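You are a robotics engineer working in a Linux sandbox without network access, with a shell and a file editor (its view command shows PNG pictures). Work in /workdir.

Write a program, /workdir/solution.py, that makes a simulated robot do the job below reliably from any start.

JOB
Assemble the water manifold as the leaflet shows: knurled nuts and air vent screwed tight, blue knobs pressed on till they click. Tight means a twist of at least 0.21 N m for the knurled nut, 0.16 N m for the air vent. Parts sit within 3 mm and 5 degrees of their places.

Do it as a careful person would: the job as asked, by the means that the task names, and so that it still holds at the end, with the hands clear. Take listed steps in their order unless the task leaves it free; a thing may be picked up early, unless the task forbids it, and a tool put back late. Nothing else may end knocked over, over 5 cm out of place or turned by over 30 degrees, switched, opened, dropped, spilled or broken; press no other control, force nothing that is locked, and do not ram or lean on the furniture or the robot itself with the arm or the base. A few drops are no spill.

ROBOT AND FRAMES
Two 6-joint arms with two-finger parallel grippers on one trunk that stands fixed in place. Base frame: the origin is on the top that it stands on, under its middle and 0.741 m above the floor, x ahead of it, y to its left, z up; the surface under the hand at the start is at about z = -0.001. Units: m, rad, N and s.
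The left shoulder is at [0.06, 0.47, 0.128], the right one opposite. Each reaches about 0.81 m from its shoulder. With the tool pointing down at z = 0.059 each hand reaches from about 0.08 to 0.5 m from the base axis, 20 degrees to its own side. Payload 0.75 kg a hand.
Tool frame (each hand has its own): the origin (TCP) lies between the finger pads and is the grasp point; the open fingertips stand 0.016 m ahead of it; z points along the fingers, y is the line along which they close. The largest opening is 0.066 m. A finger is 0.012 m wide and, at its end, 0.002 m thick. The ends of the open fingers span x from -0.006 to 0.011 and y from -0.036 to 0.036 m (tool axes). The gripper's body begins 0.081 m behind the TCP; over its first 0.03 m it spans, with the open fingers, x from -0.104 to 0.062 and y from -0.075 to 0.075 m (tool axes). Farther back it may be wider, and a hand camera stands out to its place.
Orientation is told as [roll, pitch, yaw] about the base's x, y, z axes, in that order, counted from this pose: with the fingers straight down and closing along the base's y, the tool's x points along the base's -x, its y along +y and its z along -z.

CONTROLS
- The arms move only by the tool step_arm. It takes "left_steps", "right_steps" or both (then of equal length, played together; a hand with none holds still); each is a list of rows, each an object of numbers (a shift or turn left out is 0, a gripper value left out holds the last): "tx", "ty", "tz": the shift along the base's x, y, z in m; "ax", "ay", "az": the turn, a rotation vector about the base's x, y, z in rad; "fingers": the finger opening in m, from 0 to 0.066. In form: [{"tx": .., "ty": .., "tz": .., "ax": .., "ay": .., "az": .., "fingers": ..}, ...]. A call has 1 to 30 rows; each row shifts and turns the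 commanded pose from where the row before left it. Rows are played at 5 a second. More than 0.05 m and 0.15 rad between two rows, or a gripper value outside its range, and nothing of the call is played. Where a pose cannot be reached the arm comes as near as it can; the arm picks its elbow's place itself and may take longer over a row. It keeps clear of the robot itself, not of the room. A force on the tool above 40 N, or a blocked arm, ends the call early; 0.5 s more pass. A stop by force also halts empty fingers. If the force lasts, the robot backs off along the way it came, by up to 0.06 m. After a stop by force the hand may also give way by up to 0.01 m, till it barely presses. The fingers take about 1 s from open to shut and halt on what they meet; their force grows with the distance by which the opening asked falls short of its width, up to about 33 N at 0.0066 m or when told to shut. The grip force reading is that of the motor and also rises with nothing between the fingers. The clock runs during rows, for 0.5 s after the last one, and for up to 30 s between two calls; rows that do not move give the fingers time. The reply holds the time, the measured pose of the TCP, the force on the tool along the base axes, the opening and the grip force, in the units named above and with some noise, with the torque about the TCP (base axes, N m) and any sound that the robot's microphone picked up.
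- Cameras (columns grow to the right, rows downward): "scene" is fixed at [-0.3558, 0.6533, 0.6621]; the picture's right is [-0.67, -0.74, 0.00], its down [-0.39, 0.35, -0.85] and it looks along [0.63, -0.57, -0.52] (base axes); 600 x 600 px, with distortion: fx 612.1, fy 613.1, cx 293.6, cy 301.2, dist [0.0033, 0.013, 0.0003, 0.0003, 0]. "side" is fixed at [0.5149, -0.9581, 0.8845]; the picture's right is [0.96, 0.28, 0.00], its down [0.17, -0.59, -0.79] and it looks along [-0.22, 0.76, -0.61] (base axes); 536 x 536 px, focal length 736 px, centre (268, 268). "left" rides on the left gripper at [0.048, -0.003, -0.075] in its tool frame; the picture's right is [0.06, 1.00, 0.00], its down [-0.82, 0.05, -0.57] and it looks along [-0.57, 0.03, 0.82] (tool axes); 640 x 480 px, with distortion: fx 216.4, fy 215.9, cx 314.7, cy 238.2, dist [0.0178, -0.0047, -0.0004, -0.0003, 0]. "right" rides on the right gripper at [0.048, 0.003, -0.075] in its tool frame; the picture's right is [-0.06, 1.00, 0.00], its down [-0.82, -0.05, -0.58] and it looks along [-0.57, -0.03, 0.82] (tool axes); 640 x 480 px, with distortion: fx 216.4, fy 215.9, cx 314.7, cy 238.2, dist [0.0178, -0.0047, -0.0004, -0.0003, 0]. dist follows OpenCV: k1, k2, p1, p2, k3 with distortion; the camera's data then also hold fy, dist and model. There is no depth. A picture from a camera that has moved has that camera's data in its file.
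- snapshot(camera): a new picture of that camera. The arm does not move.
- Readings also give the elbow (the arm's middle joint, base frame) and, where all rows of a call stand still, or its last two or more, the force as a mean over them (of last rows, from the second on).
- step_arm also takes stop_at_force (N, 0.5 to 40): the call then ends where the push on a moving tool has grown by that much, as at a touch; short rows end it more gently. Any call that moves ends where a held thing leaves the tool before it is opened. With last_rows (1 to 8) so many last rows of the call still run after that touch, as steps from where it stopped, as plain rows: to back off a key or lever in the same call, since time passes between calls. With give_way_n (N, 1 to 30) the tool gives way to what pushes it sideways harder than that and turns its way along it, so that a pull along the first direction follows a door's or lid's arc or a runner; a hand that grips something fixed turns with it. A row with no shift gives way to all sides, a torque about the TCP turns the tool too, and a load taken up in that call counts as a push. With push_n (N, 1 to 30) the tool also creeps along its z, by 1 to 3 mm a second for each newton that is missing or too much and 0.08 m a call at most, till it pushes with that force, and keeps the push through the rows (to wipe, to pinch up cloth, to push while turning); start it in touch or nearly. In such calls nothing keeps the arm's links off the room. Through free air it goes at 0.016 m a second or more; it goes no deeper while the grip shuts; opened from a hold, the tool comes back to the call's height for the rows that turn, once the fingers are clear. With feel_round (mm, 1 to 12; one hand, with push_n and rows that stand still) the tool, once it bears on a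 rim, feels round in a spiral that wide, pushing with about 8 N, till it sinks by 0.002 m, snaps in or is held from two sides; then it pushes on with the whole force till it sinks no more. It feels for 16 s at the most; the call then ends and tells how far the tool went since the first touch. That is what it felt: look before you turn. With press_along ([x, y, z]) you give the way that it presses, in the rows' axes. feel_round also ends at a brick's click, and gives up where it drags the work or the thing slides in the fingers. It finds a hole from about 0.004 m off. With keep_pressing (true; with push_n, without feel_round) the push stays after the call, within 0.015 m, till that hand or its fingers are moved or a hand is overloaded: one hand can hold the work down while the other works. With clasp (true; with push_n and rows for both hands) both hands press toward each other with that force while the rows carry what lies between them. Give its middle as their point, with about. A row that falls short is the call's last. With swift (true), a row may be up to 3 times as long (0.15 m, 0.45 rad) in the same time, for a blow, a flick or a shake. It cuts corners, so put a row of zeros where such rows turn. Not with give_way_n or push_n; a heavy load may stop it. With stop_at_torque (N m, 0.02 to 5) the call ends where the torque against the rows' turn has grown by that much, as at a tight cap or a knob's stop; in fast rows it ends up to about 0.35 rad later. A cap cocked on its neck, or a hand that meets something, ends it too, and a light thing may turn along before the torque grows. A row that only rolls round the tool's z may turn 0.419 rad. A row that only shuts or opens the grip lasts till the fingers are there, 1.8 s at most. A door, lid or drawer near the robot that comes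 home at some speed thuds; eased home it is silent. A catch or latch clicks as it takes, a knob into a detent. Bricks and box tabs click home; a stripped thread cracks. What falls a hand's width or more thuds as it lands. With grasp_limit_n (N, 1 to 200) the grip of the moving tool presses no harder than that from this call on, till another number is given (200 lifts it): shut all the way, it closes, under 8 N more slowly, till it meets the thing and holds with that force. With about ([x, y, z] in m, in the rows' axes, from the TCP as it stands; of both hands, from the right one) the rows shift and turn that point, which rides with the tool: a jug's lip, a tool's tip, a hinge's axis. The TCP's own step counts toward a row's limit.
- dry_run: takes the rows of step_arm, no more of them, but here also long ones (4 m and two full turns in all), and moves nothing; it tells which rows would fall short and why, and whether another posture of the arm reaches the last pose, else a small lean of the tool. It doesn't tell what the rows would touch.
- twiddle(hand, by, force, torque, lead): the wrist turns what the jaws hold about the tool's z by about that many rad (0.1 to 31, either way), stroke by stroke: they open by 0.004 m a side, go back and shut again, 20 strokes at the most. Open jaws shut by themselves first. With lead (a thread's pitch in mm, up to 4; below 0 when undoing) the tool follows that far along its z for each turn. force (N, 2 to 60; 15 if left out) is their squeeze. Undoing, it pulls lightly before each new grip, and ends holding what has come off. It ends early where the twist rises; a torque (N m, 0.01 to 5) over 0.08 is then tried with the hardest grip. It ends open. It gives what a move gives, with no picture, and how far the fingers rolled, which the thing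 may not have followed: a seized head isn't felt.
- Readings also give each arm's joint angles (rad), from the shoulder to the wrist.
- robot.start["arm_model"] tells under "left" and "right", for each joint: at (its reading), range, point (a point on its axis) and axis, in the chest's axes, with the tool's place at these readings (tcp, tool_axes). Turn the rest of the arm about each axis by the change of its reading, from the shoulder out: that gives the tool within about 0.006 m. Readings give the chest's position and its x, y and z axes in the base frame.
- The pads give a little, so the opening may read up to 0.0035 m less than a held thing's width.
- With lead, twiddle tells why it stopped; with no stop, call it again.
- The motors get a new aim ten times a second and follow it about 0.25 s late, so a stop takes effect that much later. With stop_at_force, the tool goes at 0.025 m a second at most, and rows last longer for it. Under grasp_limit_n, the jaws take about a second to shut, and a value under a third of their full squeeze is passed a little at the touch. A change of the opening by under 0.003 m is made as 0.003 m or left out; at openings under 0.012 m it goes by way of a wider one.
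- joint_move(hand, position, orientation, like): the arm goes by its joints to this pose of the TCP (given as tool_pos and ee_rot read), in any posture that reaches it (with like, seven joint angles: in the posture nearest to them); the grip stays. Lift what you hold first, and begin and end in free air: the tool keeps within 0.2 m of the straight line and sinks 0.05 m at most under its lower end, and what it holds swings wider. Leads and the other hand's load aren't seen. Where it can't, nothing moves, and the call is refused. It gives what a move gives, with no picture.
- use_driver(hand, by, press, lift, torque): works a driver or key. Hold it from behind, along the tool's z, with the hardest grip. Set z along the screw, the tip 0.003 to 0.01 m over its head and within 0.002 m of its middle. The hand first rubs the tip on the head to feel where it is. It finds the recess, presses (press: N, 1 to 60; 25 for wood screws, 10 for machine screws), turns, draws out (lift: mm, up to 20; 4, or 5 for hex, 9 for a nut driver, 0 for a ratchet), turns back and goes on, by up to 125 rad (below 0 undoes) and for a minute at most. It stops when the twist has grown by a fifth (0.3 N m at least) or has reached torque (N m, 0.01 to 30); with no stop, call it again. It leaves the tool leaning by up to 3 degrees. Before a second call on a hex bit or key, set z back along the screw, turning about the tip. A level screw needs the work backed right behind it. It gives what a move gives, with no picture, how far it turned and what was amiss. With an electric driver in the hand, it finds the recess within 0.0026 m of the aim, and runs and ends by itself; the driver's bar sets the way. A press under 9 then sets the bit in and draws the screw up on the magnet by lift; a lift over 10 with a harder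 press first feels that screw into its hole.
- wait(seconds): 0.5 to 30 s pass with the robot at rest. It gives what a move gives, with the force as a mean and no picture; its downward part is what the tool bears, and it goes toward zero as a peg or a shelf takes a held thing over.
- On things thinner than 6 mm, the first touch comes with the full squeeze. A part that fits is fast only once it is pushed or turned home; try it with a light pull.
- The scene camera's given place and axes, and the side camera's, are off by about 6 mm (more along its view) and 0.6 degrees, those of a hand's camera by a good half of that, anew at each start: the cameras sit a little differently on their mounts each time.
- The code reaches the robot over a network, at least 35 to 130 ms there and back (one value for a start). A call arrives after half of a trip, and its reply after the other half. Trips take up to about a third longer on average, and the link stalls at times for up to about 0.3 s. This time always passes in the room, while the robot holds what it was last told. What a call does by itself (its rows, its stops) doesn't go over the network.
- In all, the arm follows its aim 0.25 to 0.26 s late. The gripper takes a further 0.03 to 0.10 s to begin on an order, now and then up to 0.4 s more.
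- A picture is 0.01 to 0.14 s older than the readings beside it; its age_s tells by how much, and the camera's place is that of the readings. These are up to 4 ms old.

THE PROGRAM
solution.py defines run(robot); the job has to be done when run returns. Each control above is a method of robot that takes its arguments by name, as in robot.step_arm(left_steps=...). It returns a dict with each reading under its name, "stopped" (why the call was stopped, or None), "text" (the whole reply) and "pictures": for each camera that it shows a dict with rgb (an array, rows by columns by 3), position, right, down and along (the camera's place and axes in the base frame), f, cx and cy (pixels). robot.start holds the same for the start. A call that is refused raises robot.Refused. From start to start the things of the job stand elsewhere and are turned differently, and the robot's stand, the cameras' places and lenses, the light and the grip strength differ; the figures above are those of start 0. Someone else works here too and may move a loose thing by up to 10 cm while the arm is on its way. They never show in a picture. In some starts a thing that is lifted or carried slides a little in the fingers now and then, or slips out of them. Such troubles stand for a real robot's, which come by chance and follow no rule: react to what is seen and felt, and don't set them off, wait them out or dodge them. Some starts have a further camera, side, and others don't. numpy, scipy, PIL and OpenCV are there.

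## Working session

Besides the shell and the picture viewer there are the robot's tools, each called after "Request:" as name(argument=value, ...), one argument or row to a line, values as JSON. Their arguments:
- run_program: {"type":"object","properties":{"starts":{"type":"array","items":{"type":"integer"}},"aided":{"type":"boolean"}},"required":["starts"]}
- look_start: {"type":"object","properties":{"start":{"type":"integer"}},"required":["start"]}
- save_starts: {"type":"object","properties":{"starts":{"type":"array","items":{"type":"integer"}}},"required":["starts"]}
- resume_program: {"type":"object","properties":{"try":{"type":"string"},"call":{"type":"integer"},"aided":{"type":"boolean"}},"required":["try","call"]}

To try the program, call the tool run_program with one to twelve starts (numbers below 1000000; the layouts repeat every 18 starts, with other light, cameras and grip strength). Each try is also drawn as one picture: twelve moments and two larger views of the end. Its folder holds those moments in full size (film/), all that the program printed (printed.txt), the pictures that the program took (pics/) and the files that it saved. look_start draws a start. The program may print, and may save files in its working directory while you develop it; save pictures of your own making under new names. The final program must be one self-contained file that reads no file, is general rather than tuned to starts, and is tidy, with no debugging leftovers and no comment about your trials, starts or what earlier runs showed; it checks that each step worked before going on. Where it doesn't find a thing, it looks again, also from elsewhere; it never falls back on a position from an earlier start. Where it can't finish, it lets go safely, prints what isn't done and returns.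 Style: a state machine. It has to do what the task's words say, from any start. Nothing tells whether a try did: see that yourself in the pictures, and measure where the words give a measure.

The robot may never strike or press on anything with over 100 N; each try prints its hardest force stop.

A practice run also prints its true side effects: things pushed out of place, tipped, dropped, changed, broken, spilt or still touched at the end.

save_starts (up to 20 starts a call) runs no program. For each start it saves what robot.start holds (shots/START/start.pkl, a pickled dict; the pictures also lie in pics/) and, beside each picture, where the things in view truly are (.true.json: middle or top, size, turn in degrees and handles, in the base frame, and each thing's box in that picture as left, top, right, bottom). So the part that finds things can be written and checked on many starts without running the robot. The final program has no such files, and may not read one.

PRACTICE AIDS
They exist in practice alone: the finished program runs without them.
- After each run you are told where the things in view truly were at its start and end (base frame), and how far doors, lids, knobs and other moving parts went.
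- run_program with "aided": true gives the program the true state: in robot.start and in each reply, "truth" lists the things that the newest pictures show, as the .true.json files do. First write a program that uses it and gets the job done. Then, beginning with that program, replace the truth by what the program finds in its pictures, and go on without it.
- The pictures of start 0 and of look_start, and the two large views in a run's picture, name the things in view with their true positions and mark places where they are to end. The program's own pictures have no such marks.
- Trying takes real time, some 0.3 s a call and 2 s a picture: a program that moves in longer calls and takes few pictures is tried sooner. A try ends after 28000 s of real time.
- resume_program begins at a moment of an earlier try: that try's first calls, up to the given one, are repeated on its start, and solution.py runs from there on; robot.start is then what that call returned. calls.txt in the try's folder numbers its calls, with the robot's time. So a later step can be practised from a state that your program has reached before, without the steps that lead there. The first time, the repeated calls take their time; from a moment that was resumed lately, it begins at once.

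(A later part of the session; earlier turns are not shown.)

```bash
cd /workdir; sed -n 420,460p src/g_job.py; cat src/f_plan.py; cat build.py
```

```text
        self.travel(shifted(self.move.grasp, 40 * MM * EZ))
        return State.PICK

    def recover(self):
        """Tries again with what the hand still holds, now and then from a fresh grasp; else looks anew."""
        arm = self.arm
        arm.take_aim()
        if self.held and self.holds(self.held.kind):
            self.rise(35 * MM)
            if self.setbacks % 3 == 0:
                self.give_up_hold()
            return State.PUT_ON if self.move.seat else State.SET_ASIDE
        self.let_go(min(max(arm.opening + 10 * MM, 30 * MM), WIDE_OPEN))
        if self.seat:
            return State.CHECK
        if arm.pose[2, 3] < 0.06:
            self.rise(50 * MM)
        return State.SURVEY

    def retreat(self):
        """Puts back what the hand holds and takes the hand clear."""
        if self.held:
            self.give_up_hold()
            self.set_aside()
        self.travel(self.parking_pose(self.arm))
        return State.END


def run(robot):
    Job(robot).run()
from e_arm import *


# ---------------------------------------------------------------- planning

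HOVER = 60 * MM
PINCH, ROLLING_PINCH = mm(3.2, 0, 12), mm(0, 0, 12)
CELL = 2.5 * MM
CELLS = np.stack(np.meshgrid(np.arange(-0.55, 0.4, CELL), np.arange(-0.7, 0.7, CELL), 0, indexing="ij"), -1)[:, :, 0]
PITCHES = wrap(np.arange(48) * 7.5 * DEG)
AZIMUTHS = np.arange(48) * 7.5 * DEG
FLANGE_IN_THE_WAY = np.interp(PITCHES / DEG, (-134, -128, -97, 83, 91, 97), (100, 8, 0, 0, 3, 100))


def box_points(low, high):
    axes = [np.linspace(a, b, int((b - a) / 25) + 2) * MM for a, b in zip(low, high)]
    return np.stack(np.meshgrid(*axes), -1).reshape(-1, 3)


HAND_BODY = np.vstack([box_points((-35, -75, -130), (64, 75, -81)), box_points((30, -25, -100), (70, 25, -60)),
                       box_points((-115, -30, -140), (-30, 30, -85)), box_points((-35, -35, -240), (35, 35, -150))])


def finger_points(opening):
    edges = [((8.7, 0, 16.3), (10, 7, -43)), ((-1.4, 0, 16.4), (-26, 7, -50)), ((8.5, 2.5, 16), (15.5, 20, -21)),
             ((15.5, 20, -21), (27, 40, -50)), ((-1.4, 2.5, 16), (-18, 30, -60)), ((3.5, 2.5, 16), (0, 32, -50))]
    points = np.vstack([mm(*a) + np.outer(np.linspace(0, 1, 10) ** 1.5, mm(*b) - mm(*a)) for a, b in edges])
    return np.vstack([(points + EY * opening / 2) * [1, side, 1] for side in (-1, 1)])


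class Relief:
    """How high things stand over each spot of the board's frame."""

    def __init__(self, bench, arms, skip=None):
        x, y, _ = np.moveaxis(CELLS, -1, 0)
        ahead, aside, _ = np.moveaxis(sum(carry(arm.board, CELLS) for arm in arms) / len(arms), -1, 0)
        post, shoulder = np.hypot(ahead, aside), abs(arms[0].linkage.shoulder)
        mount = np.hypot(np.maximum(ahead - shoulder[0], 0), abs(aside) - shoulder[1])
        robot = [(post < 0.056, 0.008), (post < 0.051, 0.056), (post < 0.033, 0.09), (post < 0.022, 1),
                 (mount < 0.085, 0.2), ((ahead < shoulder[0] + 0.11) & (abs(aside) > shoulder[1] - 0.11), 0.015)]
        room = [(y > -0.04, np.minimum(TABLE_Z + 1.6 * (x - 0.178), 0.27)), (x > 0.24, 0.06),
                ((x > 0.1) & (y < -0.33), 0.045)]
        self.heights = np.max([ground(CELLS)] + [np.where(at, z, -1) for at, z in robot + room], 0).astype(np.float32)
        rings = [(holder, holder + 5 * MM * EZ, 11 * MM) for holder in HOLDERS]
        for solid in bench.fixed_solids + bench.loose_solids(skip) + rings:
            hull, footprint = hull_of(solid), np.zeros(x.shape, np.uint8)
            cv2.fillConvexPoly(footprint, cv2.convexHull(np.stack(self.cells(hull)[::-1], -1)), 1)
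            np.maximum(self.heights, hull[:, 2].max() + 2 * MM, out=self.heights, where=footprint > 0)
        self.grown = {}

    @staticmethod
    def cells(points):
        cells = np.clip((points - CELLS[0, 0])[..., :2] / CELL + 0.5, 0, np.array(CELLS.shape[:2]) - 1).astype(np.int32)
        return cells[..., 0], cells[..., 1]

    def headroom(self, poses, points, margins):
        """For each margin and pose: the least height of the tool's points over what lies within the margin."""
        points = points @ poses[:, :3, :3].transpose(0, 2, 1) + poses[:, None, :3, 3]
        cells = self.cells(points)
        for margin in set(margins) - set(self.grown):
            span = np.arange(-round(margin / CELL), round(margin / CELL) + 1) * CELL
            self.grown[margin] = cv2.dilate(self.heights, np.uint8(np.hypot(span, span[:, None]) < margin + CELL / 3))
        return np.array([(points[..., 2] - self.grown[margin][cells]).min(1) for margin in margins])

    def crowding(self, poses, points):
        """A cost for bulky or moving points that come near something; 100 and more is too near."""
        return np.array([100, 3, 1]) @ (self.headroom(poses, points, mm(10, 20, 32.5)) < mm(8, 16, 28)[:, None])

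    def finger_crowding(self, poses, opening):
        return np.array([100, 3, 1.5, 0.5]) @ (self.headroom(poses, finger_points(opening), mm(2.5, 5, 7.5, 12.5)) < 0)

    def free_spots(self, arms, near, count=4):
        """Flat, open spots that the arms reach, the best first."""
        flat = (self.heights < ground(CELLS) + MM) & (abs(beyond_board(CELLS)) > CELL) & (beyond_board(CELLS) < 0.12)
        room = cv2.distanceTransform(np.uint8(flat & (CELLS[..., 0] < BOARD_HALF[0])), cv2.DIST_L2, 5) * CELL
        cost = 6 * ramp(-room, -0.06, -0.025) + 100 * (room < 0.025) + 2 * np.linalg.norm(CELLS - near, axis=2)
        for arm in arms:
            reach = np.linalg.norm((carry(arm.board, CELLS) - arm.linkage.shoulder)[..., :2], axis=2)
            cost += 60 * np.maximum(abs(reach - 0.42) - 0.1, 0) + 100 * (reach > 0.565)
        for _ in range(count):
            spot = CELLS[np.unravel_index(cost.argmin(), cost.shape)]
            cost += 1000 * (np.linalg.norm(CELLS - spot, axis=2) < 0.04)
            yield spot


def strain(arm, poses):
    """A cost for awkward postures; 100 and more is out of reach."""
    q = arm.rough_joints(poses)
    wrists = (arm.board @ poses)[:, :3] @ np.r_[arm.linkage.wrist, 1]
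    stretch = np.linalg.norm(wrists - arm.linkage.shoulder, axis=1) / arm.linkage.span
    possible = arm.linkage.allows(q, 0.12) & (q[:, 4] > 0.35) & (abs(q[:, 3]) < 2) & (stretch < 0.978)
    possible &= (wrists[:, 0] > 0.1) | (arm.sign * wrists[:, 1] > 0.05)
    return np.where(possible, 0.15 * abs(q[:, 5]) + 0.4 * abs(q[:, 3]) + stretch + 2 * ramp(stretch, 0.93, 0.98), 100)


def tool_on(kind, pitch, pinch=PINCH):
    """The tool's pose in the frame of a part that it pinches at that angle to its axis."""
    off_flange = (kind is INSERT) * 1.3 * MM * pitch ** 2
    return shifted(spin(EY, pitch) @ frame(TOOL_DOWN, -TOOL_DOWN @ pinch), (kind.grip_height + off_flange) * EZ)


class Holds:
    """For each of the PITCHES, the best way for an arm to hold a part where it is: cost, pose and opening."""

    def __init__(self, arm, relief, bench, part, rise=HOVER, seated=False):
        kind = part.kind
        poses = frame(frames_along(part.axis, EZ + 0.01 * EX), part.middle) @ spin(EZ, AZIMUTHS)[:, None]
        poses = (poses @ np.array([tool_on(kind, pitch) for pitch in PITCHES])).reshape(-1, 4, 4)
        lean, cant = np.arccos(np.clip(-poses[:, 2, 2], -1, 1)), abs(poses[:, 2, 1])
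        costs = 100.0 * ((lean > 80 * DEG) | (cant > 0.52)) + 2.4 * lean ** 2 + 8 * cant + 3 * (cant > 0.27)
        costs += (kind is INSERT) * np.tile(FLANGE_IN_THE_WAY, len(AZIMUTHS))
        costs -= (not seated) * (np.linalg.norm((poses - arm.pose) * [1, 1, 1, 3], axis=(1, 2)) < 0.33)
        for shunned in bench.shunned:
            costs += 5 * (np.linalg.norm((poses - shunned) * [1, 1, 1, 15], axis=(1, 2)) < 0.6)
        some = costs < 100
        costs[some] += np.maximum(strain(arm, poses[some]), strain(arm, shifted(poses[some], rise * EZ)))
        some, openings = costs < 100, np.zeros(len(poses))
        if some.any():
            choices = np.maximum(kind.grip_width + mm(18, 10), 2 * kind.radius + 3 * MM)
            lacking = MM - relief.headroom(poses[some], finger_points(choices[1]), [2.5 * MM])[0]
            tools = poses[some] = shifted(poses[some], np.outer(np.clip(lacking, 0, 3 * MM), EZ))
            tightness = np.array([relief.finger_crowding(tools, opening) for opening in choices]) + [[0], [1]]
            openings[some] = choices[tightness.argmin(0)]
            eyes = tools[:, :3] @ arm.mount[:, 3] + rise * EZ
            costs[some] += tightness.min(0) + relief.crowding(tools, HAND_BODY)
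            if seated:
                bearing = unit((eyes - part.middle)[:, :2])
                costs[some] += abs(bearing[:, 1]) + 0.3 * bearing[:, 0] + 3 * (eyes[:, 2] < 0.14)
            else:
                top = part.middle + kind.height / 2 * part.axis
                costs[some] += 4 * hidden(eyes, part.middle, bench.fixed_solids, 3 * MM)
                costs[some] += hidden(2 * top - eyes, top, bench.fixed_solids, 5 * MM)
                costs[some] += relief.finger_crowding(shifted(tools, (rise - 10 * MM) * EZ), WIDE_OPEN)
        best = costs.reshape(len(AZIMUTHS), -1).argmin(0) * len(PITCHES) + np.arange(len(PITCHES))
        self.part, self.costs, self.poses, self.openings = part, costs[best], poses[best], openings[best]


class Move:
    """The best way to take a part by one set of holds and to leave it by another, on a seat or aside."""

    def __init__(self, arm, taking, leaving, seat=None):
        askew = abs(PITCHES) > DEG
        costs = taking.costs + leaving.costs + 2.5 * askew
        if seat and not (seat.kind.tall and taking.part.tilt > 45 * DEG):
            costs = costs + 100 * askew
        k = costs.argmin()
        self.arm, self.seat, self.cost, self.pitch = arm, seat, costs[k], PITCHES[k]
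        self.part, self.grasp, self.opening = taking.part, taking.poses[k], taking.openings[k]
        self.goal, self.release, self.release_opening = leaving.part, leaving.poses[k], leaving.openings[k]
        self.taking = taking

    def holds_with(self, held):
        """The holds that are left with the part so between the fingers."""
        nearest = np.argmax([tool_on(held.kind, pitch)[2, :3] @ held.axis for pitch in PITCHES])
        holds = copy(self.taking)
        holds.costs = np.where(PITCHES == PITCHES[nearest], 0, 100)
        holds.poses, holds.openings = [self.grasp] * len(PITCHES), [self.opening] * len(PITCHES)
        return {self.arm: holds}

    def turn_back(self):
        """Makes the move end where it began."""
        self.seat, self.goal, self.release, self.release_opening = None, self.part, self.grasp, self.opening


def arms_for(seat, arms):
    """The arms that can work on a seat without stretching so far that they lose their feel."""
    reaches = [length((carry(arm.board @ arm.bar, seat.middle) - arm.linkage.shoulder)[:2]) for arm in arms]
    return [arm for arm, reach in zip(arms, reaches) if reach <= max(min(reaches), 0.537)]


def cheapest(moves):
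    return min((move for move in moves if move and move.cost < 100), key=lambda move: move.cost, default=None)


class Planner:
    """Works out how one loose part gets to one of the seats."""

    def __init__(self, bench, arms, part, seats):
        self.bench, self.arms, self.part = bench, arms, part
        self.relief = Relief(bench, arms, skip=part)
        kind = part.kind
        rise = kind.clear_z + 12 * MM - kind.loose_z
        self.seatings = [(arm, seat, Holds(arm, self.relief, bench, bench.at_level(seat, kind.loose_z), rise, True))
                         for seat in seats for arm in arms_for(seat, arms)]
        self.seatings = [seating for seating in self.seatings if seating[2].costs[0] < 100]

    def holds(self, part):
        return {arm: Holds(arm, self.relief, self.bench, part) for arm in self.arms}

    def straight(self, holds):
        return cheapest(Move(arm, holds[arm], leaving, seat) for arm, seat, leaving in self.seatings)

    def aside(self, holds):
        """The best move to a free spot from which the part gets on more easily."""
        kind, moves = self.part.kind, []
        takers = [arm for arm in holds if holds[arm].costs.min() < 100]
        fitter = min(self.seatings, key=lambda seating: seating[2].costs[0], default=self.arms)[0]
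        arms = [fitter] if fitter in takers else self.arms
        for tilt in (kind.stances if kind.tall else (0, 15, 38, 97.5))[int(self.part.tilt > 45 * DEG):]:
            for spot in self.relief.free_spots(arms, self.part.middle):
                for axis in tilted_axes(tilt * DEG, 8):
                    there = self.holds(Part(kind, kind.rest(spot[None], axis[None])[0], axis))
                    move, onward = cheapest(Move(arm, holds[arm], there[arm]) for arm in takers), self.straight(there)
                    if move:
                        move.cost += 2 + min(onward.cost if onward else 40, 40)
                        moves.append(move)
            if cheapest(moves):
                break
        return cheapest(moves)

    def best_move(self):
        """Its rank puts awkward parts first, while the ports around are still bare."""
        holds = self.holds(self.part)
        move = self.straight(holds)
        if not move or move.cost > 12:
            move = cheapest([move, self.aside(holds)])
        if move:
            awkward = all(hold.costs[0] >= 100 for hold in holds.values())
            move.rank = (not awkward, awkward and move.seat is not None, move.cost)
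        return move


def route(arm, relief, goal, load):
    """Joint angles along a clear way to the goal; load holds points of what the tool carries."""
    start, end = arm.q, arm.joints_for(goal)
    hub = arm.linkage.solve(frame(TOOL_DOWN, [0.23, arm.sign * 0.2, 0.16]))
    points, best = np.vstack([HAND_BODY, finger_points(arm.opening), *load]), (np.inf, None)
    for lift in (0, 0.06, 0.12, 0.2, 0.3, 0.45):
        for place in (None, start, end, hub):
            wrist_turn = [] if place is None else [np.r_[place[:3], start[3:]], np.r_[place[:3], end[3:]]]
            stops = [start] + [q - lift * np.eye(6)[1] for q in [start] + wrist_turn + [end]] + [end]
            path = np.vstack([a + np.outer(eased(length((b - a) / [0.08, 0.08, 0.1, 0.14, 0.14, 0.14])), b - a)
                              for a, b in zip(stops, stops[1:]) if length(b - a) > 0] + [end])
            cost = len(path) + 3 * relief.crowding(arm.pose_at(path), points).sum()
            best = min(best, (cost, path), key=lambda pair: pair[0])
    log("  route", len(best[1]), "crowd", (best[0] - len(best[1])) // 3)  # DEV
    return best[1]


def rolling_range(arm, relief):
    """How far the hand can roll either way where it stands, as the first and the last reading."""
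    rolls = np.linspace(-2.7, 2.7, 55)
    poses = arm.pose @ spin(EZ, rolls - arm.rolled)
    blocked = rolls[relief.crowding(poses, HAND_BODY) >= 100]
    return (max(blocked[blocked < arm.rolled] + 0.2, default=rolls[0]),
            min(blocked[blocked > arm.rolled] - 0.2, default=rolls[-1]))
#!/usr/bin/env python3
"""build.py [final | main.py]: joins src/*.py into solution.py; lines marked '# DEV' are dropped from the final one."""
import sys,glob,re
arg=sys.argv[1] if len(sys.argv)>1 else ''
text=''
for f in sorted(glob.glob('/workdir/src/[a-z]_*.py')):
    s=re.sub(r'^from [a-z]_\w+ import \*\n','',open(f).read(),flags=re.M)
    text+=('\n\n' if text else '')+s.strip('\n')+'\n'
if arg=='final':
    text=''.join(l for l in text.splitlines(True) if not l.rstrip().endswith('# DEV'))
else:
    text+='\n\n'+open('/workdir/devhooks.py').read()
    if arg: text+='\n\n'+open(arg).read()
    text+='\n\n_run=run\ndef run(robot):\n    global RB,LOGF\n    LOGF=open("dev.txt","w",buffering=1); RB=Logged(robot); _run(RB)\n'
    open('/workdir/sol_dev.py','w').write(text)
open('/workdir/solution.py','w').write(text); compile(text,'solution.py','exec'); print(len(text.splitlines()),'lines')
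```

```bash
cd /workdir; cat src/e_arm.py
```

```text
from d_parts import *


# ---------------------------------------------------------------- arms

TOOL_DOWN = np.diag([-1.0, 1.0, -1.0])
TIP = 16 * MM
WIDE_OPEN = 66 * MM
JOINTS = [0, 1, 3, 4, 5, 6]
ROW_KEYS = ("tx", "ty", "tz", "ax", "ay", "az")


class Trouble(Exception):
    """A step did not work out."""


class Linkage:
    """Forward and inverse kinematics of one arm in the base frame."""

    def __init__(self, model, chest):
        self.at = np.array(model["at"])[JOINTS]
        self.limits = np.array(model["range"])[JOINTS]
        self.axes = unit(np.array(model["axis"])[JOINTS])
        self.points = np.array(model["point"])[JOINTS] + chest
        self.tool = frame(Rotation.from_matrix(np.array(model["tool_axes"]).T).as_matrix(), model["tcp"] + chest)
        self.shoulder, self.wrist = self.points[1], carry(inverse(self.tool), self.points[4])
        self.span = length(self.points[2] - self.shoulder) + length(self.points[4] - self.points[2])
        self.roll_sign = np.sign(self.axes[5] @ self.tool[:3, 2])

    def motion(self, changes, first=0):
        """How the links behind some joints move when these turn by the changes."""
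        motion = np.eye(4)
        for axis, point, change in zip(self.axes[first:], self.points[first:], changes):
            motion = motion @ frame(origin=point) @ spin(axis, change) @ frame(origin=-point)
        return motion

    def pose(self, q):
        return self.motion((q - self.at).T) @ self.tool

    def rough_solve(self, goal):
        """Joint angles with the elbow up and the wrist unflipped, NaN where the goal is too far."""
        axes = self.axes
        upper, fore = self.points[2] - self.shoulder, self.points[4] - self.points[2]
        reach = goal[..., :3, :3] @ self.wrist + goal[..., :3, 3] - self.shoulder
        waist = angle_about(axes[0], upper + fore, reach)
        reach = np.einsum("...ji,...j->...i", spin(axes[0], waist)[..., :3, :3], reach)
        cosine = ((reach ** 2).sum(-1) - upper @ upper - fore @ fore) / (2 * length(upper) * length(fore))
        bend = angle_about(axes[2], upper, fore)
        elbow = np.sign(bend) * np.arccos(np.clip(cosine, -1, 1)) - bend
        lift = angle_about(axes[1], upper + spin(axes[2], elbow)[..., :3, :3] @ fore, reach)
        rest = inverse(self.motion([waist, lift, elbow])) @ goal @ inverse(self.tool)
        pointing, bend = rest[..., :3, :3] @ axes[5], angle_about(axes[4], axes[3], axes[5])
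        nod = np.sign(bend) * np.arccos(np.clip(pointing @ axes[3], -1, 1)) - bend
        twist = angle_about(axes[3], spin(axes[4], nod)[..., :3, :3] @ axes[5], pointing)
        rest = inverse(self.motion([twist, nod], 3)) @ rest
        roll = angle_about(axes[5], axes[4], rest[..., :3, :3] @ axes[4])
        q = wrap(self.at + np.stack([waist, lift, elbow, twist, nod, roll], -1))
        return np.where((cosine < 0.995)[..., None], q, np.nan)

    def solve(self, goal):
        q = self.rough_solve(goal)
        return q if np.isnan(q).any() else self.rough_solve(goal @ inverse(self.pose(q)) @ goal)

    def allows(self, q, margin):
        return ((q > self.limits[:, 0] + margin) & (q < self.limits[:, 1] - margin)).all(-1)


class Arm:
    """One arm. Its poses are true poses in the board's frame.

    The hand camera's pictures teach it the joints' zero errors, the camera's seat and the places of the
    board and the bar, and its commands lead the joints by the play that their friction takes up.
    """

    PIVOT = np.array([0, 0, 0.1])

    def __init__(self, link, side):
        start = link.robot.start
        self.link, self.side, self.sign = link, side, 1 if side == "left" else -1
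        self.linkage = Linkage(start["arm_model"][side], np.array(start["chest position"]))
        self.aim, self.extra_lead = None, np.zeros((2, 6))
        self.first_mount = inverse(self.linkage.pose(self.q)) @ Picture(start["pictures"][side]).told
        self.first_board = np.eye(4)
        self.errors = np.zeros(21)
        self.doubt = np.diag(np.r_[[0.8 * DEG] * 3, [3.2 * DEG] * 3, mm(4, 4, 7), [0.3 * DEG] * 3,
                                   mm(20, 20, 8), [0.05 * DEG] * 2, 3 * DEG, 1 * MM, 1 * MM, 0.3 * DEG] ** 2)
        self.random = np.random.default_rng(0)

    def reading(self, name):
        return np.array(self.link.reply[f"{self.side}_{name}"])

    def mount_with(self, errors):
        """The camera in the tool's frame."""
        return self.first_mount @ nudged(np.eye(4), errors[6:12])

    def board_with(self, errors):
        """The board in the base frame."""
        return nudged(self.first_board, errors[12:18])

    @staticmethod
    def bar_with(errors):
        """How the bar has moved from its nominal place on the board."""
        return frame(turn(errors[20] * EZ), [BAR_X + errors[18], errors[19], 0]) @ frame(origin=-BAR_X * EX)

    q = property(lambda self: self.reading("joint angles")[JOINTS])
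    opening = property(lambda self: float(self.reading("width")))
    mount = property(lambda self: self.mount_with(self.errors))
    board = property(lambda self: self.board_with(self.errors))
    bar = property(lambda self: self.bar_with(self.errors))
    rolled = property(lambda self: self.q[5] * self.linkage.roll_sign)
    pose = property(lambda self: self.pose_at(self.q))

    def pose_at(self, q):
        return inverse(self.board) @ self.linkage.pose(q + self.errors[:6])

    def rough_joints(self, goals):
        return self.linkage.rough_solve(self.board @ goals) - self.errors[:6]

    def joints_for(self, goals):
        q = self.linkage.solve(self.board @ goals) - self.errors[:6]
        if not self.linkage.allows(q, 0.01).all():
            raise Trouble(f"the {self.side} arm cannot reach there")
        return q

    # ---- seeing

    def tool_in_camera(self, errors):
        return inverse(self.mount_with(errors))

    def board_in_camera(self, errors):
        return self.tool_in_camera(errors) @ inverse(self.linkage.pose(self.q + errors[:6])) @ self.board_with(errors)

    def bar_in_camera(self, errors):
        return self.board_in_camera(errors) @ self.bar_with(errors)

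    def expect(self, seen, noise):
        """What the camera should see, how that follows the errors, and its covariance."""
        guess, base = seen(self.errors), frame(origin=self.PIVOT)
        rates = np.array([gap(base, seen(self.errors + 1e-5 * e) @ inverse(guess) @ base) for e in np.eye(21)]).T * 1e5
        return guess, rates, rates @ self.doubt @ rates.T + noise

    def learn(self, fit, rates, spread):
        gain = self.doubt @ rates.T @ np.linalg.inv(spread)
        left = np.linalg.inv(np.linalg.inv(spread) + fit.evidence)
        self.errors = self.errors + gain @ fit.step
        self.doubt = self.doubt - gain @ (spread - left) @ gain.T

    def doubt_bar(self, shift):
        self.doubt[18:, 18:] += np.diag([shift, shift, shift / 0.15]) ** 2

    def expect_bar(self, bar):
        """Takes over a place of the bar that differs from its own belief."""
        errors = np.r_[(carry(bar, BAR_X * EX) - BAR_X * EX)[:2], turn_of(bar[:3, :3])[2]]
        if length((errors - self.errors[18:]) * [1, 1, 0.15]) > 5 * MM:
            self.errors = np.r_[self.errors[:18], errors]
            self.doubt_bar(6 * MM)

    def see_fingers(self, picture):
        """Finds the camera's seat from the fingers' outline."""
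        guess, rates, spread = self.expect(self.tool_in_camera, spread_of(0.25 * MM, 0.1 * DEG))
        starts = [shifted(guess, mm(x, y, z)) for x, y in ((0, 0), (5, 0), (-5, 0), (0, 5), (0, -5))
                  for z in range(-18, 19, 6)]
        fit = max((Fit(picture, finger_shape(self.opening), guess, np.linalg.inv(spread), self.PIVOT, start=start,
                       reaches=(16, 10, 6, 3, 2)) for start in starts), key=lambda f: f.count)
        if fit.score > 0.6:
            self.learn(fit, rates, spread)
        return fit.score > 0.6

    def see(self, picture, shape, seen, others=(), strictly=False):
        """Fits the board or the bar to the picture and learns from it; the fit, or None if it is poor."""
        guess, rates, spread = self.expect(seen, spread_of(0.5 * MM, 0.12 * DEG))
        unsure = np.diag(spread) @ np.repeat([1, 0.15 ** 2], 3) > (5 * MM) ** 2
        if unsure and shape is BOARD:
            return None

        def fit_from(start):
            return Fit(picture, shape, guess, np.linalg.inv(spread), self.PIVOT,
                       [(carry(start, a), carry(start, b), r) for a, b, r in others], start, reaches=(7, 4, 2))

        fit = fit_from(guess)
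        for _ in range(4):
            if shape is not BOARD and len(fit.match.pixels) > 100 and fit.score < (0.7 if unsure else 0.55):
                rough = fit_from(search_bench(picture, guess, 2 * spread, self.PIVOT, self.random))
                fit = max(fit, fit_from(rough.pose), key=lambda f: f.count)
        picture.fits.append(fit)  # DEV
        log("  see", self.side, "board" if shape is BOARD else "bar", "%.2f n %d" % (fit.score, fit.count), fmt(fit.step))  # DEV
        least_score, least_count = (0.57, 150) if strictly else (0.5, 40)
        if fit.score < least_score or fit.count < least_count:
            return None
        self.learn(fit, rates, spread)
        return fit

    def mask_fingers(self, picture):
        picture.free = picture.outside([carry(inverse(self.mount), hull) for hull in finger_hulls(self.opening)], 3)
        picture.fits = []  # DEV

    def find_board(self, bar, hints=()):
        """Searches a new picture for the fingers, and for the bar on its board anywhere before the robot."""
        picture, before = self.link.picture(self.side), self.first_board
        if self.see_fingers(picture):
            self.mask_fingers(picture)
            doubt = self.doubt
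            for self.first_board in [*hints, *board_guesses(picture, self.linkage.pose(self.q) @ self.mount)]:
                if self.see(picture, bar, self.bar_in_camera, strictly=True):
                    self.doubt = doubt  # so large a correction is only a start for the real one
                    self.see(picture, bar, self.bar_in_camera)
                    self.see(picture, BOARD, self.board_in_camera, bar.solids)
                    return True
        self.first_board = before
        return False

    def find_bar(self, bar):
        """Searches a new picture for a bar that has left its place on the board."""
        picture, before = self.link.picture(self.side), self.errors
        self.mask_fingers(picture)
        for guess in board_guesses(picture, self.board @ self.pose @ self.mount):
            self.expect_bar(inverse(self.board) @ guess)
            if self.see(picture, bar, self.bar_in_camera, strictly=True):
                return True
        self.errors = before
        return False

    def look(self, bar, others):
        """A picture that knows its pose, and the bar's place if it shows the bar."""
        picture = self.link.picture(self.side)
        self.mask_fingers(picture)
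        fit = self.see(picture, bar, self.bar_in_camera, others)
        self.see(picture, BOARD, self.board_in_camera, others + bar.solids)
        picture.camera = self.pose @ self.mount
        picture.bar = fit and picture.camera @ fit.pose
        return picture

    # ---- moving

    def take_aim(self):
        """Sets the commanded joint angles outright, to those that hold the arm where it is."""
        self.aim, self.link.aimed = self.q + self.leads(self.q).mean(0), self
        pose = self.linkage.pose(self.aim)
        try:
            self.link.call("joint_move", hand=self.side, position=pose[:3, 3].tolist(),
                           orientation=Rotation.from_matrix(pose[:3, :3] @ TOOL_DOWN).as_euler("xyz").tolist(),
                           like=np.insert(self.aim, 2, 0).tolist())
        except Trouble:
            log("  REFUSED", sys.exc_info()[1])  # DEV
            self.aim = self.q

    def command(self, aims, pace=0.149, **options):
        """Plays commanded joint angles; tells why they were cut short, if they were."""
        poses, rows = self.linkage.pose(np.vstack([self.aim, aims])), []
        for step in map(gap, poses, poses[1:]):
            pieces = int(max(length(step[:3]) / 0.049, length(step[3:]) / pace)) + 1
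            rows += [dict(zip(ROW_KEYS, (step / pieces).tolist()))] * pieces
        for first in range(0, len(rows), 30):
            reply = self.link.call("step_arm", **{self.side + "_steps": rows[first:first + 30]}, **options)
            if reply["stopped"] or "out of reach" in reply["text"]:
                self.take_aim()
                return reply["stopped"] or "out of reach"
        self.aim = aims[-1]
        return ""

    def leads(self, q):
        """How far each joint's command has to lead for the joint to turn down, and to turn up."""
        stretch = length((carry(self.linkage.pose(q), self.linkage.wrist) - self.linkage.shoulder)[:2])
        usual = [[-2.3, -4 - 80 * stretch, -13, -1.5, -3, -2], [2.3, 6.5 - 22 * stretch, 1, 1.5, 3, 2]]
        return np.array(usual) * 1e-3 + self.extra_lead

    def follow(self, path, in_free_air=True):
        """Moves the joints through a list of angles; short moves in free air teach it the leads."""
        if self.link.aimed is not self:
            self.take_aim()
        start = previous = self.q
        lead, last_way, aims = self.aim - start, np.zeros(6), []
        for q in path:
            way = np.sign(q - previous) * (abs(q - previous) > 1e-3)
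            lead = np.select([way < 0, way > 0], self.leads(q), lead)
            previous, last_way = np.where(way, q, previous), np.where(way, way, last_way)
            aims.append(q + lead)
        stopped = self.command(aims + aims[-1:])
        if stopped:
            raise Trouble(f"the {self.side} arm did not get through ({stopped})")
        note("move", (self.side, start, path[-1], self.q, self.aim, last_way, len(path), in_free_air, self.extra_lead))  # DEV
        if in_free_air and abs(path[-1] - start).max() < 0.12:
            learnt = 0.4 * np.clip(path[-1] - self.q, -5e-3, 5e-3) * [last_way < 0, last_way > 0]
            self.extra_lead = np.clip(self.extra_lead + learnt, -0.01, 0.01)

    def swing_to(self, goal):
        change = self.joints_for(goal) - self.q
        self.follow(self.q + np.outer(eased(abs(change).max() / 0.11), change))

    def glide(self, goal, pace=25 * MM, in_free_air=True):
        """Moves the tool straight to the goal, easing in and out."""
        start = self.pose
        step = gap(start, goal)
        count = max(length(step[:3]) / pace, length(step[3:]) / 0.14)
        self.follow(self.joints_for(np.array([nudged(start, step * t) for t in eased(count)])), in_free_air)

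    def settle(self, goal, side=0.8 * MM, height=2 * MM):
        """Corrects till the fingertips are that near the goal's, and tells how far they are off sideways.

        The wrist alone takes up small errors.
        """
        tip = frame(origin=TIP * EZ)
        for _ in range(4):
            error = gap(self.pose @ tip, goal @ tip)
            log("    settle", fmt(error))  # DEV
            if abs(error[2]) > height or length(error[3:]) > 1.3 * DEG or length(error[:2]) > 3 * MM:
                self.glide(goal)
            elif length(error[:2]) > side:
                weights = np.array([1, 1, 0.3, 0.02, 0.02, 0.02])
                rates = np.array([gap(self.pose @ tip, self.pose_at(self.q + 1e-4 * e) @ tip) for e in np.eye(6)[3:]])
                change = np.linalg.lstsq((rates * weights).T * 1e4, error * weights, rcond=None)[0]
                self.follow([self.q + np.r_[0, 0, 0, change]])
            else:
                break
        return length(gap(self.pose @ tip, goal @ tip)[:2])

    def press(self, force, rows=12, **options):
        """Presses straight down for a while, and eases off."""
        still = {self.side + "_steps": [{"tz": 0.0}] * rows}
        self.link.call("step_arm", **still, push_n=force, press_along=[0, 0, -1], **options)
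        self.take_aim()

    def rest_at(self, pose):
        """Commands the pose midway in the joints' play, so that the hand stays there while it rolls."""
        q = np.r_[self.joints_for(pose)[:5], self.q[5]]
        change = q + self.leads(q).mean(0) - self.aim
        self.command(self.aim + np.outer(np.r_[eased(abs(change).max() / 0.03), 1], change))

    def roll(self, by, pace=0.4, **options):
        """Turns the last joint, clockwise as the hand sees it; tells why it stopped early, if it did."""
        count = int(abs(by) / pace) + 1
        turns = np.arange(1, count + 1) / count * by * self.linkage.roll_sign
        return self.command(self.aim + np.outer(turns, np.eye(6)[5]), 0.415, **options)

    def grip(self, opening, force=200):
        if abs(opening - self.opening) > 2.5 * MM:
            self.link.call("step_arm", **{self.side + "_steps": [{"fingers": float(opening)}]}, grasp_limit_n=force)


def eased(count):
    """Fractions of a way, gentle at both ends and nowhere farther apart than one in count."""
    t = np.linspace(0, 1, int(1.5 * count) + 2)[1:]
    return t * t * (3 - 2 * t)


class Link:
    """The way to the robot; keeps its latest readings, the sounds it heard, and the arm whose command is known."""

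    def __init__(self, robot):
        self.robot, self.reply, self.heard, self.aimed = robot, robot.start, "", None

    def call(self, name, **arguments):
        try:
            self.reply = getattr(self.robot, name)(**arguments)
        except self.robot.Refused as refusal:
            raise Trouble(f"{name} was refused: {refusal}") from refusal
        self.heard += str(self.reply.get("heard") or "")
        return self.reply

    def picture(self, camera):
        return Picture(self.robot.snapshot(camera=camera)["pictures"][camera])
```

```bash
cd /workdir; cat src/d_parts.py
```

```text
from c_vision import *


# ---------------------------------------------------------------- finding loose parts

class Part:
    """A part at a place in the board's frame."""

    def __init__(self, kind, middle, axis=EZ):
        self.kind, self.middle, self.axis = kind, np.array(middle), np.array(axis)
        self.pose = frame(swing(EZ, axis), middle)
        self.solids = kind.shape.solids_at(self.pose)
        self.tilt, self.certainty = angle(EZ, axis), 1.0

    def moved(self, pose):
        return Part(self.kind, carry(pose, self.middle), pose[:3, :3] @ self.axis)


class View:
    """A picture in which parts are sought; what is known already is blanked out."""

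    def __init__(self, picture, known):
        self.picture, self.eye, self.back = picture, picture.camera[:3, 3], inverse(picture.camera)
        self.open, self.known = np.pad(picture.free[2:-2, 2:-2], 2), []
        self.blank(known, 2.5 * MM)
        lighter = self.against_ground()
        rough = cv2.blur(abs(lighter - cv2.GaussianBlur(lighter, (0, 0), 2)), (3, 3))
        odd = np.maximum(ramp(abs(lighter + 0.1), 0.2, 0.45), ramp(rough, 0.025, 0.07))
        brass, blue, red, plain = (picture.colours[name] for name in ("brass", "blue", "red", "plain"))
        dark, glare = ramp(-lighter, 0.4, 0.9), ramp(lighter, 0.15, 0.35)
        suits = {"brass": brass + (1 - np.maximum(brass, blue)) * np.maximum(0.3 * odd, 0.6 * glare + 0.5 * dark),
                 "steel": plain * (0.4 + 0.35 * odd), "red": 2 * red - 0.5,
                 "blue": blue + (1 - np.maximum(brass, blue)) * np.maximum(0.3 * odd, 0.6 * glare),
                 "white": plain * (0.6 + 0.4 * np.maximum(glare, picture.colours["light"])),
                 "dark": np.maximum(dark * (1 - blue), 0.5 * brass)}
        self.suits = 2 * np.stack([suits[name] for name in COLOURS], -1) - 1

    def against_ground(self):
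        """How much lighter each pixel is than the board or the table behind it, as a logarithm."""
        height, width = self.open.shape
        rays = self.picture.rays(np.stack(np.meshgrid(np.arange(3.5, width, 8), np.arange(3.5, height, 8)), -1))
        rays = cv2.resize(np.float32(rays @ self.back[:3, :3]), (width, height))
        beyond = beyond_board(self.eye + rays * self.eye[2] / np.maximum(-rays[..., 2:], 1e-3))
        grey = np.log(self.picture.smooth.mean(2) + 0.03)
        lighter = np.zeros_like(grey)
        for region in (beyond < 0, beyond >= 0):
            near = region & (self.open > 0) & (beyond < 40 * MM)
            if near.any():
                step = grey - np.median(grey[near][::7])
                usual = np.float32(region & (abs(step) < 0.35)) * self.open
                lighter += region * (step - cv2.blur(step * usual, (81, 81)) / (cv2.blur(usual, (81, 81)) + 0.01))
        return lighter

    def blank(self, solids, margin):
        self.known = self.known + solids
        self.open = self.open * self.picture.outside([carry(self.back, hull_of(solid, margin)) for solid in solids], 1)

    def pixels(self, points):
        pixels = np.clip(self.picture.project(carry(self.back, points)) + 0.5, 0, np.array(self.open.shape[::-1]) - 1)
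        return pixels[..., 1].astype(int), pixels[..., 0].astype(int)

    def likeness(self, kind, middles, axes):
        """For each pose: the area that looks right less the area that looks wrong, the area that shows, the whole."""
        points, colours, areas = kind.looks
        toward = unit(self.eye - middles)
        look = np.round(np.arccos(np.clip((toward * axes).sum(1), -1, 1)) / (5 * DEG)).astype(int)
        rows, columns = self.pixels(middles[:, None] + points[look] @ frames_along(axes, toward).transpose(0, 2, 1))
        shows = self.open[rows, columns]
        suits = self.suits[rows, columns, colours[look]] * shows
        patches = np.array([(suits * (colours[look] == COLOURS.index(name))).mean(1) for name in ("brass", "red")])
        return areas[look] * [suits.mean(1) + 2 * np.minimum(patches, 0).sum(0), shows.mean(1), 1 + 0 * look]

    def spots(self, colour):
        """The rays through the patches of a colour, each with the patch's size in square mm."""
        mask = np.uint8(self.picture.colours[colour] * self.open > 0.5)
        _, _, stats, middles = cv2.connectedComponentsWithStats(mask)
        rays = self.picture.rays(middles[1:])
        for count, local, ray in zip(stats[1:, 4], rays, rays @ self.back[:3, :3]):
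            if ray[2] < -0.45 * length(ray) and count > 5:
                yield count * (self.eye[2] / ray[2] / self.picture.focal[0] / MM) ** 2 / length(local), ray

    def point_on(self, ray, heights):
        return self.eye + np.multiply.outer((heights - self.eye[2]) / ray[2], ray)


def likeness(views, kind, middles, axes):
    """The same over several views, of which the near ones count more."""
    return sum(view.likeness(kind, middles, axes) * (0.25 / length(view.eye - middles[0])) ** 2 for view in views)


def tilted_axes(tilt, count):
    """Axes with that tilt, headed all round."""
    return turn(np.outer(np.arange(count if np.sin(tilt) > 0.1 else 1) * 2 * np.pi / count, EZ)) @ turn(tilt * EY) @ EZ


def settled(kind, middles, axes):
    """The poses let down on the ground; over the board's edge a part tips till it lies lowest."""
    point = middles.mean(0)
    can_tip = abs(beyond_board(point)) < 35 * MM and not (kind.tall and axes[0, 2] > 0.9)
    edge = np.cross(EZ, np.eye(3)[(abs(point[:2]) - BOARD_HALF).argmax()] * np.sign(point))
    tips = np.arange(0, 34 if can_tip else 1, 3) * DEG
    poses = np.array([(kind.rest(middles, axes @ tip.T), axes @ tip.T) for tip in turn(np.outer(tips, edge))])
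    lowest = (poses[:, 0, :, 2] + MM * tips[:, None]).argmin(0)
    return poses[lowest, :, np.arange(len(axes))].swapaxes(0, 1)


def climb(views, kind, middles, axes):
    """The part in the resting pose near the given ones whose colours suit best."""
    random = np.random.default_rng(0)
    for spread in (6, 3, 1.5, 0.7, 0):
        best = np.argsort(-likeness(views, kind, *settled(kind, middles, axes))[0])[np.arange(60) % min(len(axes), 4)]
        steps = random.normal(0, spread, (60, 3)) * (np.arange(60) >= 4)[:, None]
        middles, axes = middles[best] + steps * MM, np.einsum("nij,nj->ni", turn(steps * EZ * 2 * DEG), axes[best])
    return Part(kind, *settled(kind, middles[:1], axes[:1])[:, 0])


class Sighting:
    """A supposed part, fitted to the edges of the view that shows it best, and how well it suits the views."""

    def __init__(self, views, part):
        areas, shows, wholes = np.hstack([likeness([view], part.kind, part.middle[None], part.axis[None])
                                          for view in views])
        best = shows.argmax()
        self.part, self.edges = fit_resting(views[best].picture, part, views[best].known)
        self.area, self.upset = areas.sum(), not part.kind.tall and part.tilt > 50 * DEG
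        self.convincing = (shows[best] > 0.5 * wholes[best] and self.area > 0.15 * shows.sum()
                           and self.edges > part.kind.least_fit)
        self.part.certainty = (self.edges + self.area / max(shows.sum(), 1)) / 2
        self.part.info = "q %.2f e %.2f shows %.2f" % (self.area / max(shows.sum(), 1), self.edges, shows[best] / wholes[best])  # DEV


def sightings(views, view, colour, ray):
    """The parts that could explain a patch of colour: each kind that has the colour, in each stance and heading."""
    point = view.point_on(ray, 10 * MM)
    views = [other for other in views if other is view or other.likeness(KNOB, point[None], EZ[None])[1] > 0]
    for kind in (kind for kind in KINDS if colour in kind.bands):
        for headed in (tilted_axes(stance * DEG, 24) for stance in kind.stances):
            for axes in np.array_split(headed, min(len(headed), 4)):
                axes, heights = map(np.array, zip(*product(axes, kind.bands[colour])))
                middles, to_band = np.tile(point, (len(axes), 1)), heights[:, None] * axes
                for _ in range(2):
                    middles = view.point_on(ray, (kind.rest(middles, axes) + to_band)[:, 2]) - to_band
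                yield Sighting(views, climb(views, kind, middles, axes))


def likeliest(found):
    most = max(sighting.area for sighting in found)
    return max((sighting for sighting in found if sighting.convincing and sighting.area > 0.3 * most),
               key=lambda sighting: sighting.area / most + 2 * sighting.edges - 0.4 * sighting.upset, default=None)


def on_bench(point):
    """Whether loose parts can lie there; the leaflet stands behind the board's left half."""
    return beyond_board(point) < 130 * MM and point[0] < (195 if point[1] > -50 * MM else 240) * MM


def find_parts(views, where=on_bench):
    """The parts that the views show, each blanked out as it is found."""
    parts = []
    for colour in ("red", "blue", "brass"):
        spots = sorted(((size, ray, view) for view in views for size, ray in view.spots(colour)), key=lambda s: -s[0])
        for size, ray, view in spots:
            point = view.point_on(ray, 15 * MM)
            if 15 < size < 2500 and where(point) and view.open[view.pixels(point)]:
                best = likeliest(list(sightings(views, view, colour, ray)))
                if best:
                    parts.append(best.part)
                    for other in views:
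                        other.blank(best.part.solids, 2 * MM)
    return parts


def fit_part(picture, part, shifts, tilts, axes=np.eye(3), others=(), offsets=np.zeros((1, 6)), pivot=0.0):
    """The part as the picture's edges show it, and their agreement from 0 to 1.

    It may be off by the shifts along the given axes and by the tilts about a pivot so far above its middle,
    and is sought from each of the offsets.
    """
    back, both = inverse(picture.camera), np.kron(np.eye(2), axes)
    seen = np.kron(np.eye(2), back[:3, :3]) @ both
    others = [(carry(back, a), carry(back, b), r) for a, b, r in others]
    fit = max((Fit(picture, part.kind.shape, back @ part.pose, seen @ inverse(spread_of(shifts, tilts)) @ seen.T,
                   carry(back, part.middle + pivot * EZ), others, back @ nudged(part.pose, both @ offset), spacing=2)
               for offset in offsets), key=lambda f: f.score - 0.008 * f.surprise)
    picture.fits.append(fit)  # DEV
    pose = picture.camera @ fit.pose
    return Part(part.kind, pose[:3, 3], pose[:3, 2]), fit.score


def fit_resting(picture, part, others):
    on_edge = -3 * MM < beyond_board(part.middle) < max(part.kind.height / 2, part.kind.radius)
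    tilt = (5 if on_edge else 0.5) * DEG
    headings = (0, -15, 15, -30, 30) if np.sin(part.tilt) > 0.7 else (0,)
    return fit_part(picture, part, mm(3, 3, 0.4), [tilt, tilt, 12 * DEG], others=others,
                    offsets=np.outer(headings, np.eye(6)[5] * DEG))


def fit_held(picture, part, tool):
    """The part between the fingers, where it can slide and swivel about the line of their closing; or None."""
    unmasked = copy(picture)
    unmasked.free = np.ones_like(picture.free)
    fingers = [(carry(tool, a), carry(tool, b), r) for a, b, r in finger_solids(part.kind.grip_width)]

    def steps(*rows):
        return [np.r_[mm(x, 0, z), 0, pitch * DEG, 0] for x, z, pitch in rows]

    def fit(pose, offsets):
        return fit_part(unmasked, Part(part.kind, pose[:3, 3], pose[:3, 2]), mm(2.5, 0.4, 2.5),
                        np.array([1, 5, 1]) * DEG, tool[:3, :3], fingers, offsets)

    near = steps((0, 0, 0), (4, 2, 0), (-4, -2, 0), (0, 7, 0), (0, 0, 14), (0, 0, -14))
    best, score = fit(part.pose, near)
    if score < {INSERT: 0.4, NUT: 0.68}.get(part.kind, 0.52):
        far = steps(*product((-6, 0, 6), (-6, 0, 6, 12), range(-80, 81, 20)))
        rough = [fit(tool @ nudged(inverse(tool) @ part.pose, step), near[:1]) for step in far]
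        for other, _ in sorted(rough, key=lambda pair: -pair[1])[:5]:
            other, other_score = fit(other.pose, near)
            other_score -= 0.04 + 0.03 * angle(other.axis, part.axis)
            if other_score > score:
                best, score = other, other_score
    log("  heldfit %.2f" % score)  # DEV
    return best if score > (0.3 if part.kind is INSERT else 0.4) else None


def fit_seated(picture, home, others):
    """The part as it sits on its port, where it can stand proud and lean; None if it is not there."""
    pivot = 7 * MM - home.kind.height / 2
    upright = [np.r_[0, 0, z, 0, 0, 0] for z in mm(0, 4, 8, 12, 17)]
    cocked = [np.r_[np.cross(pivot * EZ, tip) + 6 * MM * EZ, tip] for tip in 10 * DEG * tilted_axes(90 * DEG, 8)]
    part, score = fit_part(picture, home, mm(0.15, 0.15, 8), 5 * DEG, others=others, offsets=upright + cocked,
                           pivot=pivot)
    right, shows, _ = View(picture, []).likeness(part.kind, part.middle[None], part.axis[None])[:, 0]
    log("  CHECK", part.kind.name, "%.2f like %.2f up %.1f" % (score, right / max(shows, 1), (part.middle - home.middle)[2] / MM), round(part.tilt / DEG), versus(part))  # DEV
    sunk = part.middle[2] < home.middle[2] - 4 * MM
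    return part if score > 0.46 and score + right / max(shows, 1) > 0.8 and not sunk else None


class Bench:
    """What is known of the work: the loose parts, and the bar with the parts that are fitted to it."""

    def __init__(self):
        self.loose, self.fitted, self.shunned, self.shape, self.bar = [], [], [], BAR, np.eye(4)
        self.seats = [Part(kind, [*port[:2], kind.home_z])
                      for kind in KINDS for port in ([VENT_PORT] if kind is VENT else VALVE_PORTS)]

    fixed_solids = property(lambda self: self.shape.solids_at(self.bar))
    open_seats = property(lambda self: [seat for seat in self.seats if seat not in self.fitted])

    def seats_for(self, kind):
        return [seat for seat in self.open_seats if seat.kind is kind]

    def loose_solids(self, skip=None):
        return [solid for part in self.loose if part is not skip for solid in part.solids]

    def at_level(self, seat, level):
        """The seat's part with its middle at that level over the bar as it stands."""
        return Part(seat.kind, carry(self.bar, [*seat.middle[:2], level]))

    def fill(self, seat):
        self.fitted.append(seat)
        self.shape = self.shape.joined(seat.kind.shape, seat.pose)

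    def take_stock(self, pictures):
        self.loose = find_parts([View(picture, self.fixed_solids) for picture in pictures])

    def review(self, picture, around, skip=None, load=()):
        """Brings the loose parts near a point up to date, and returns those that are new there."""
        view, kept = View(picture, self.fixed_solids + list(load)), []
        for part in self.loose:
            right, shows, whole = view.likeness(part.kind, part.middle[None], part.axis[None])[:, 0]
            gone = length(part.middle - around) < 0.08 and shows > 0.8 * whole and right < -0.5 * shows
            if gone: log("   gone", part.kind.name, fmt(part.middle), right / shows)  # DEV
            if part is not skip and not gone:
                kept.append(part)
        view.blank([solid for part in kept for solid in part.solids], 3 * MM)
        new = find_parts([view], lambda point: on_bench(point) and length(point - around) < 0.12)
        self.loose = kept + new
        return new

    def find_again(self, picture, part):
        """The part as a picture from nearby shows it, or None if it has gone."""
        found = [new for new in self.review(picture, part.middle, skip=part) if new.kind is part.kind]
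        nearest = min(found, key=lambda new: length(new.middle - part.middle), default=None)
        if not nearest or length(nearest.middle - part.middle) > 15 * MM:
            exact, score = fit_resting(picture, part, self.fixed_solids)
            log("  again: unseen %.2f" % score, versus(exact))  # DEV
            if score > 0.5:
                self.loose.append(exact)
                return exact
        if nearest: log("  again", nearest.info, versus(nearest))  # DEV
        return nearest
```

```bash
cd /workdir; sleep 280; tail -n 25 /tmp/b1.txt | cut -c1-200; ps aux | grep exp/ | head -4 | cut -c1-200
```

```text
agent     8427  0.0  0.0   7696  3248 ?        S    14:37   0:00 timeout 1500 python3 exp/b1.py
agent     8540  0.0  0.0   4320  2620 ?        S    14:42   0:00 grep exp/
```

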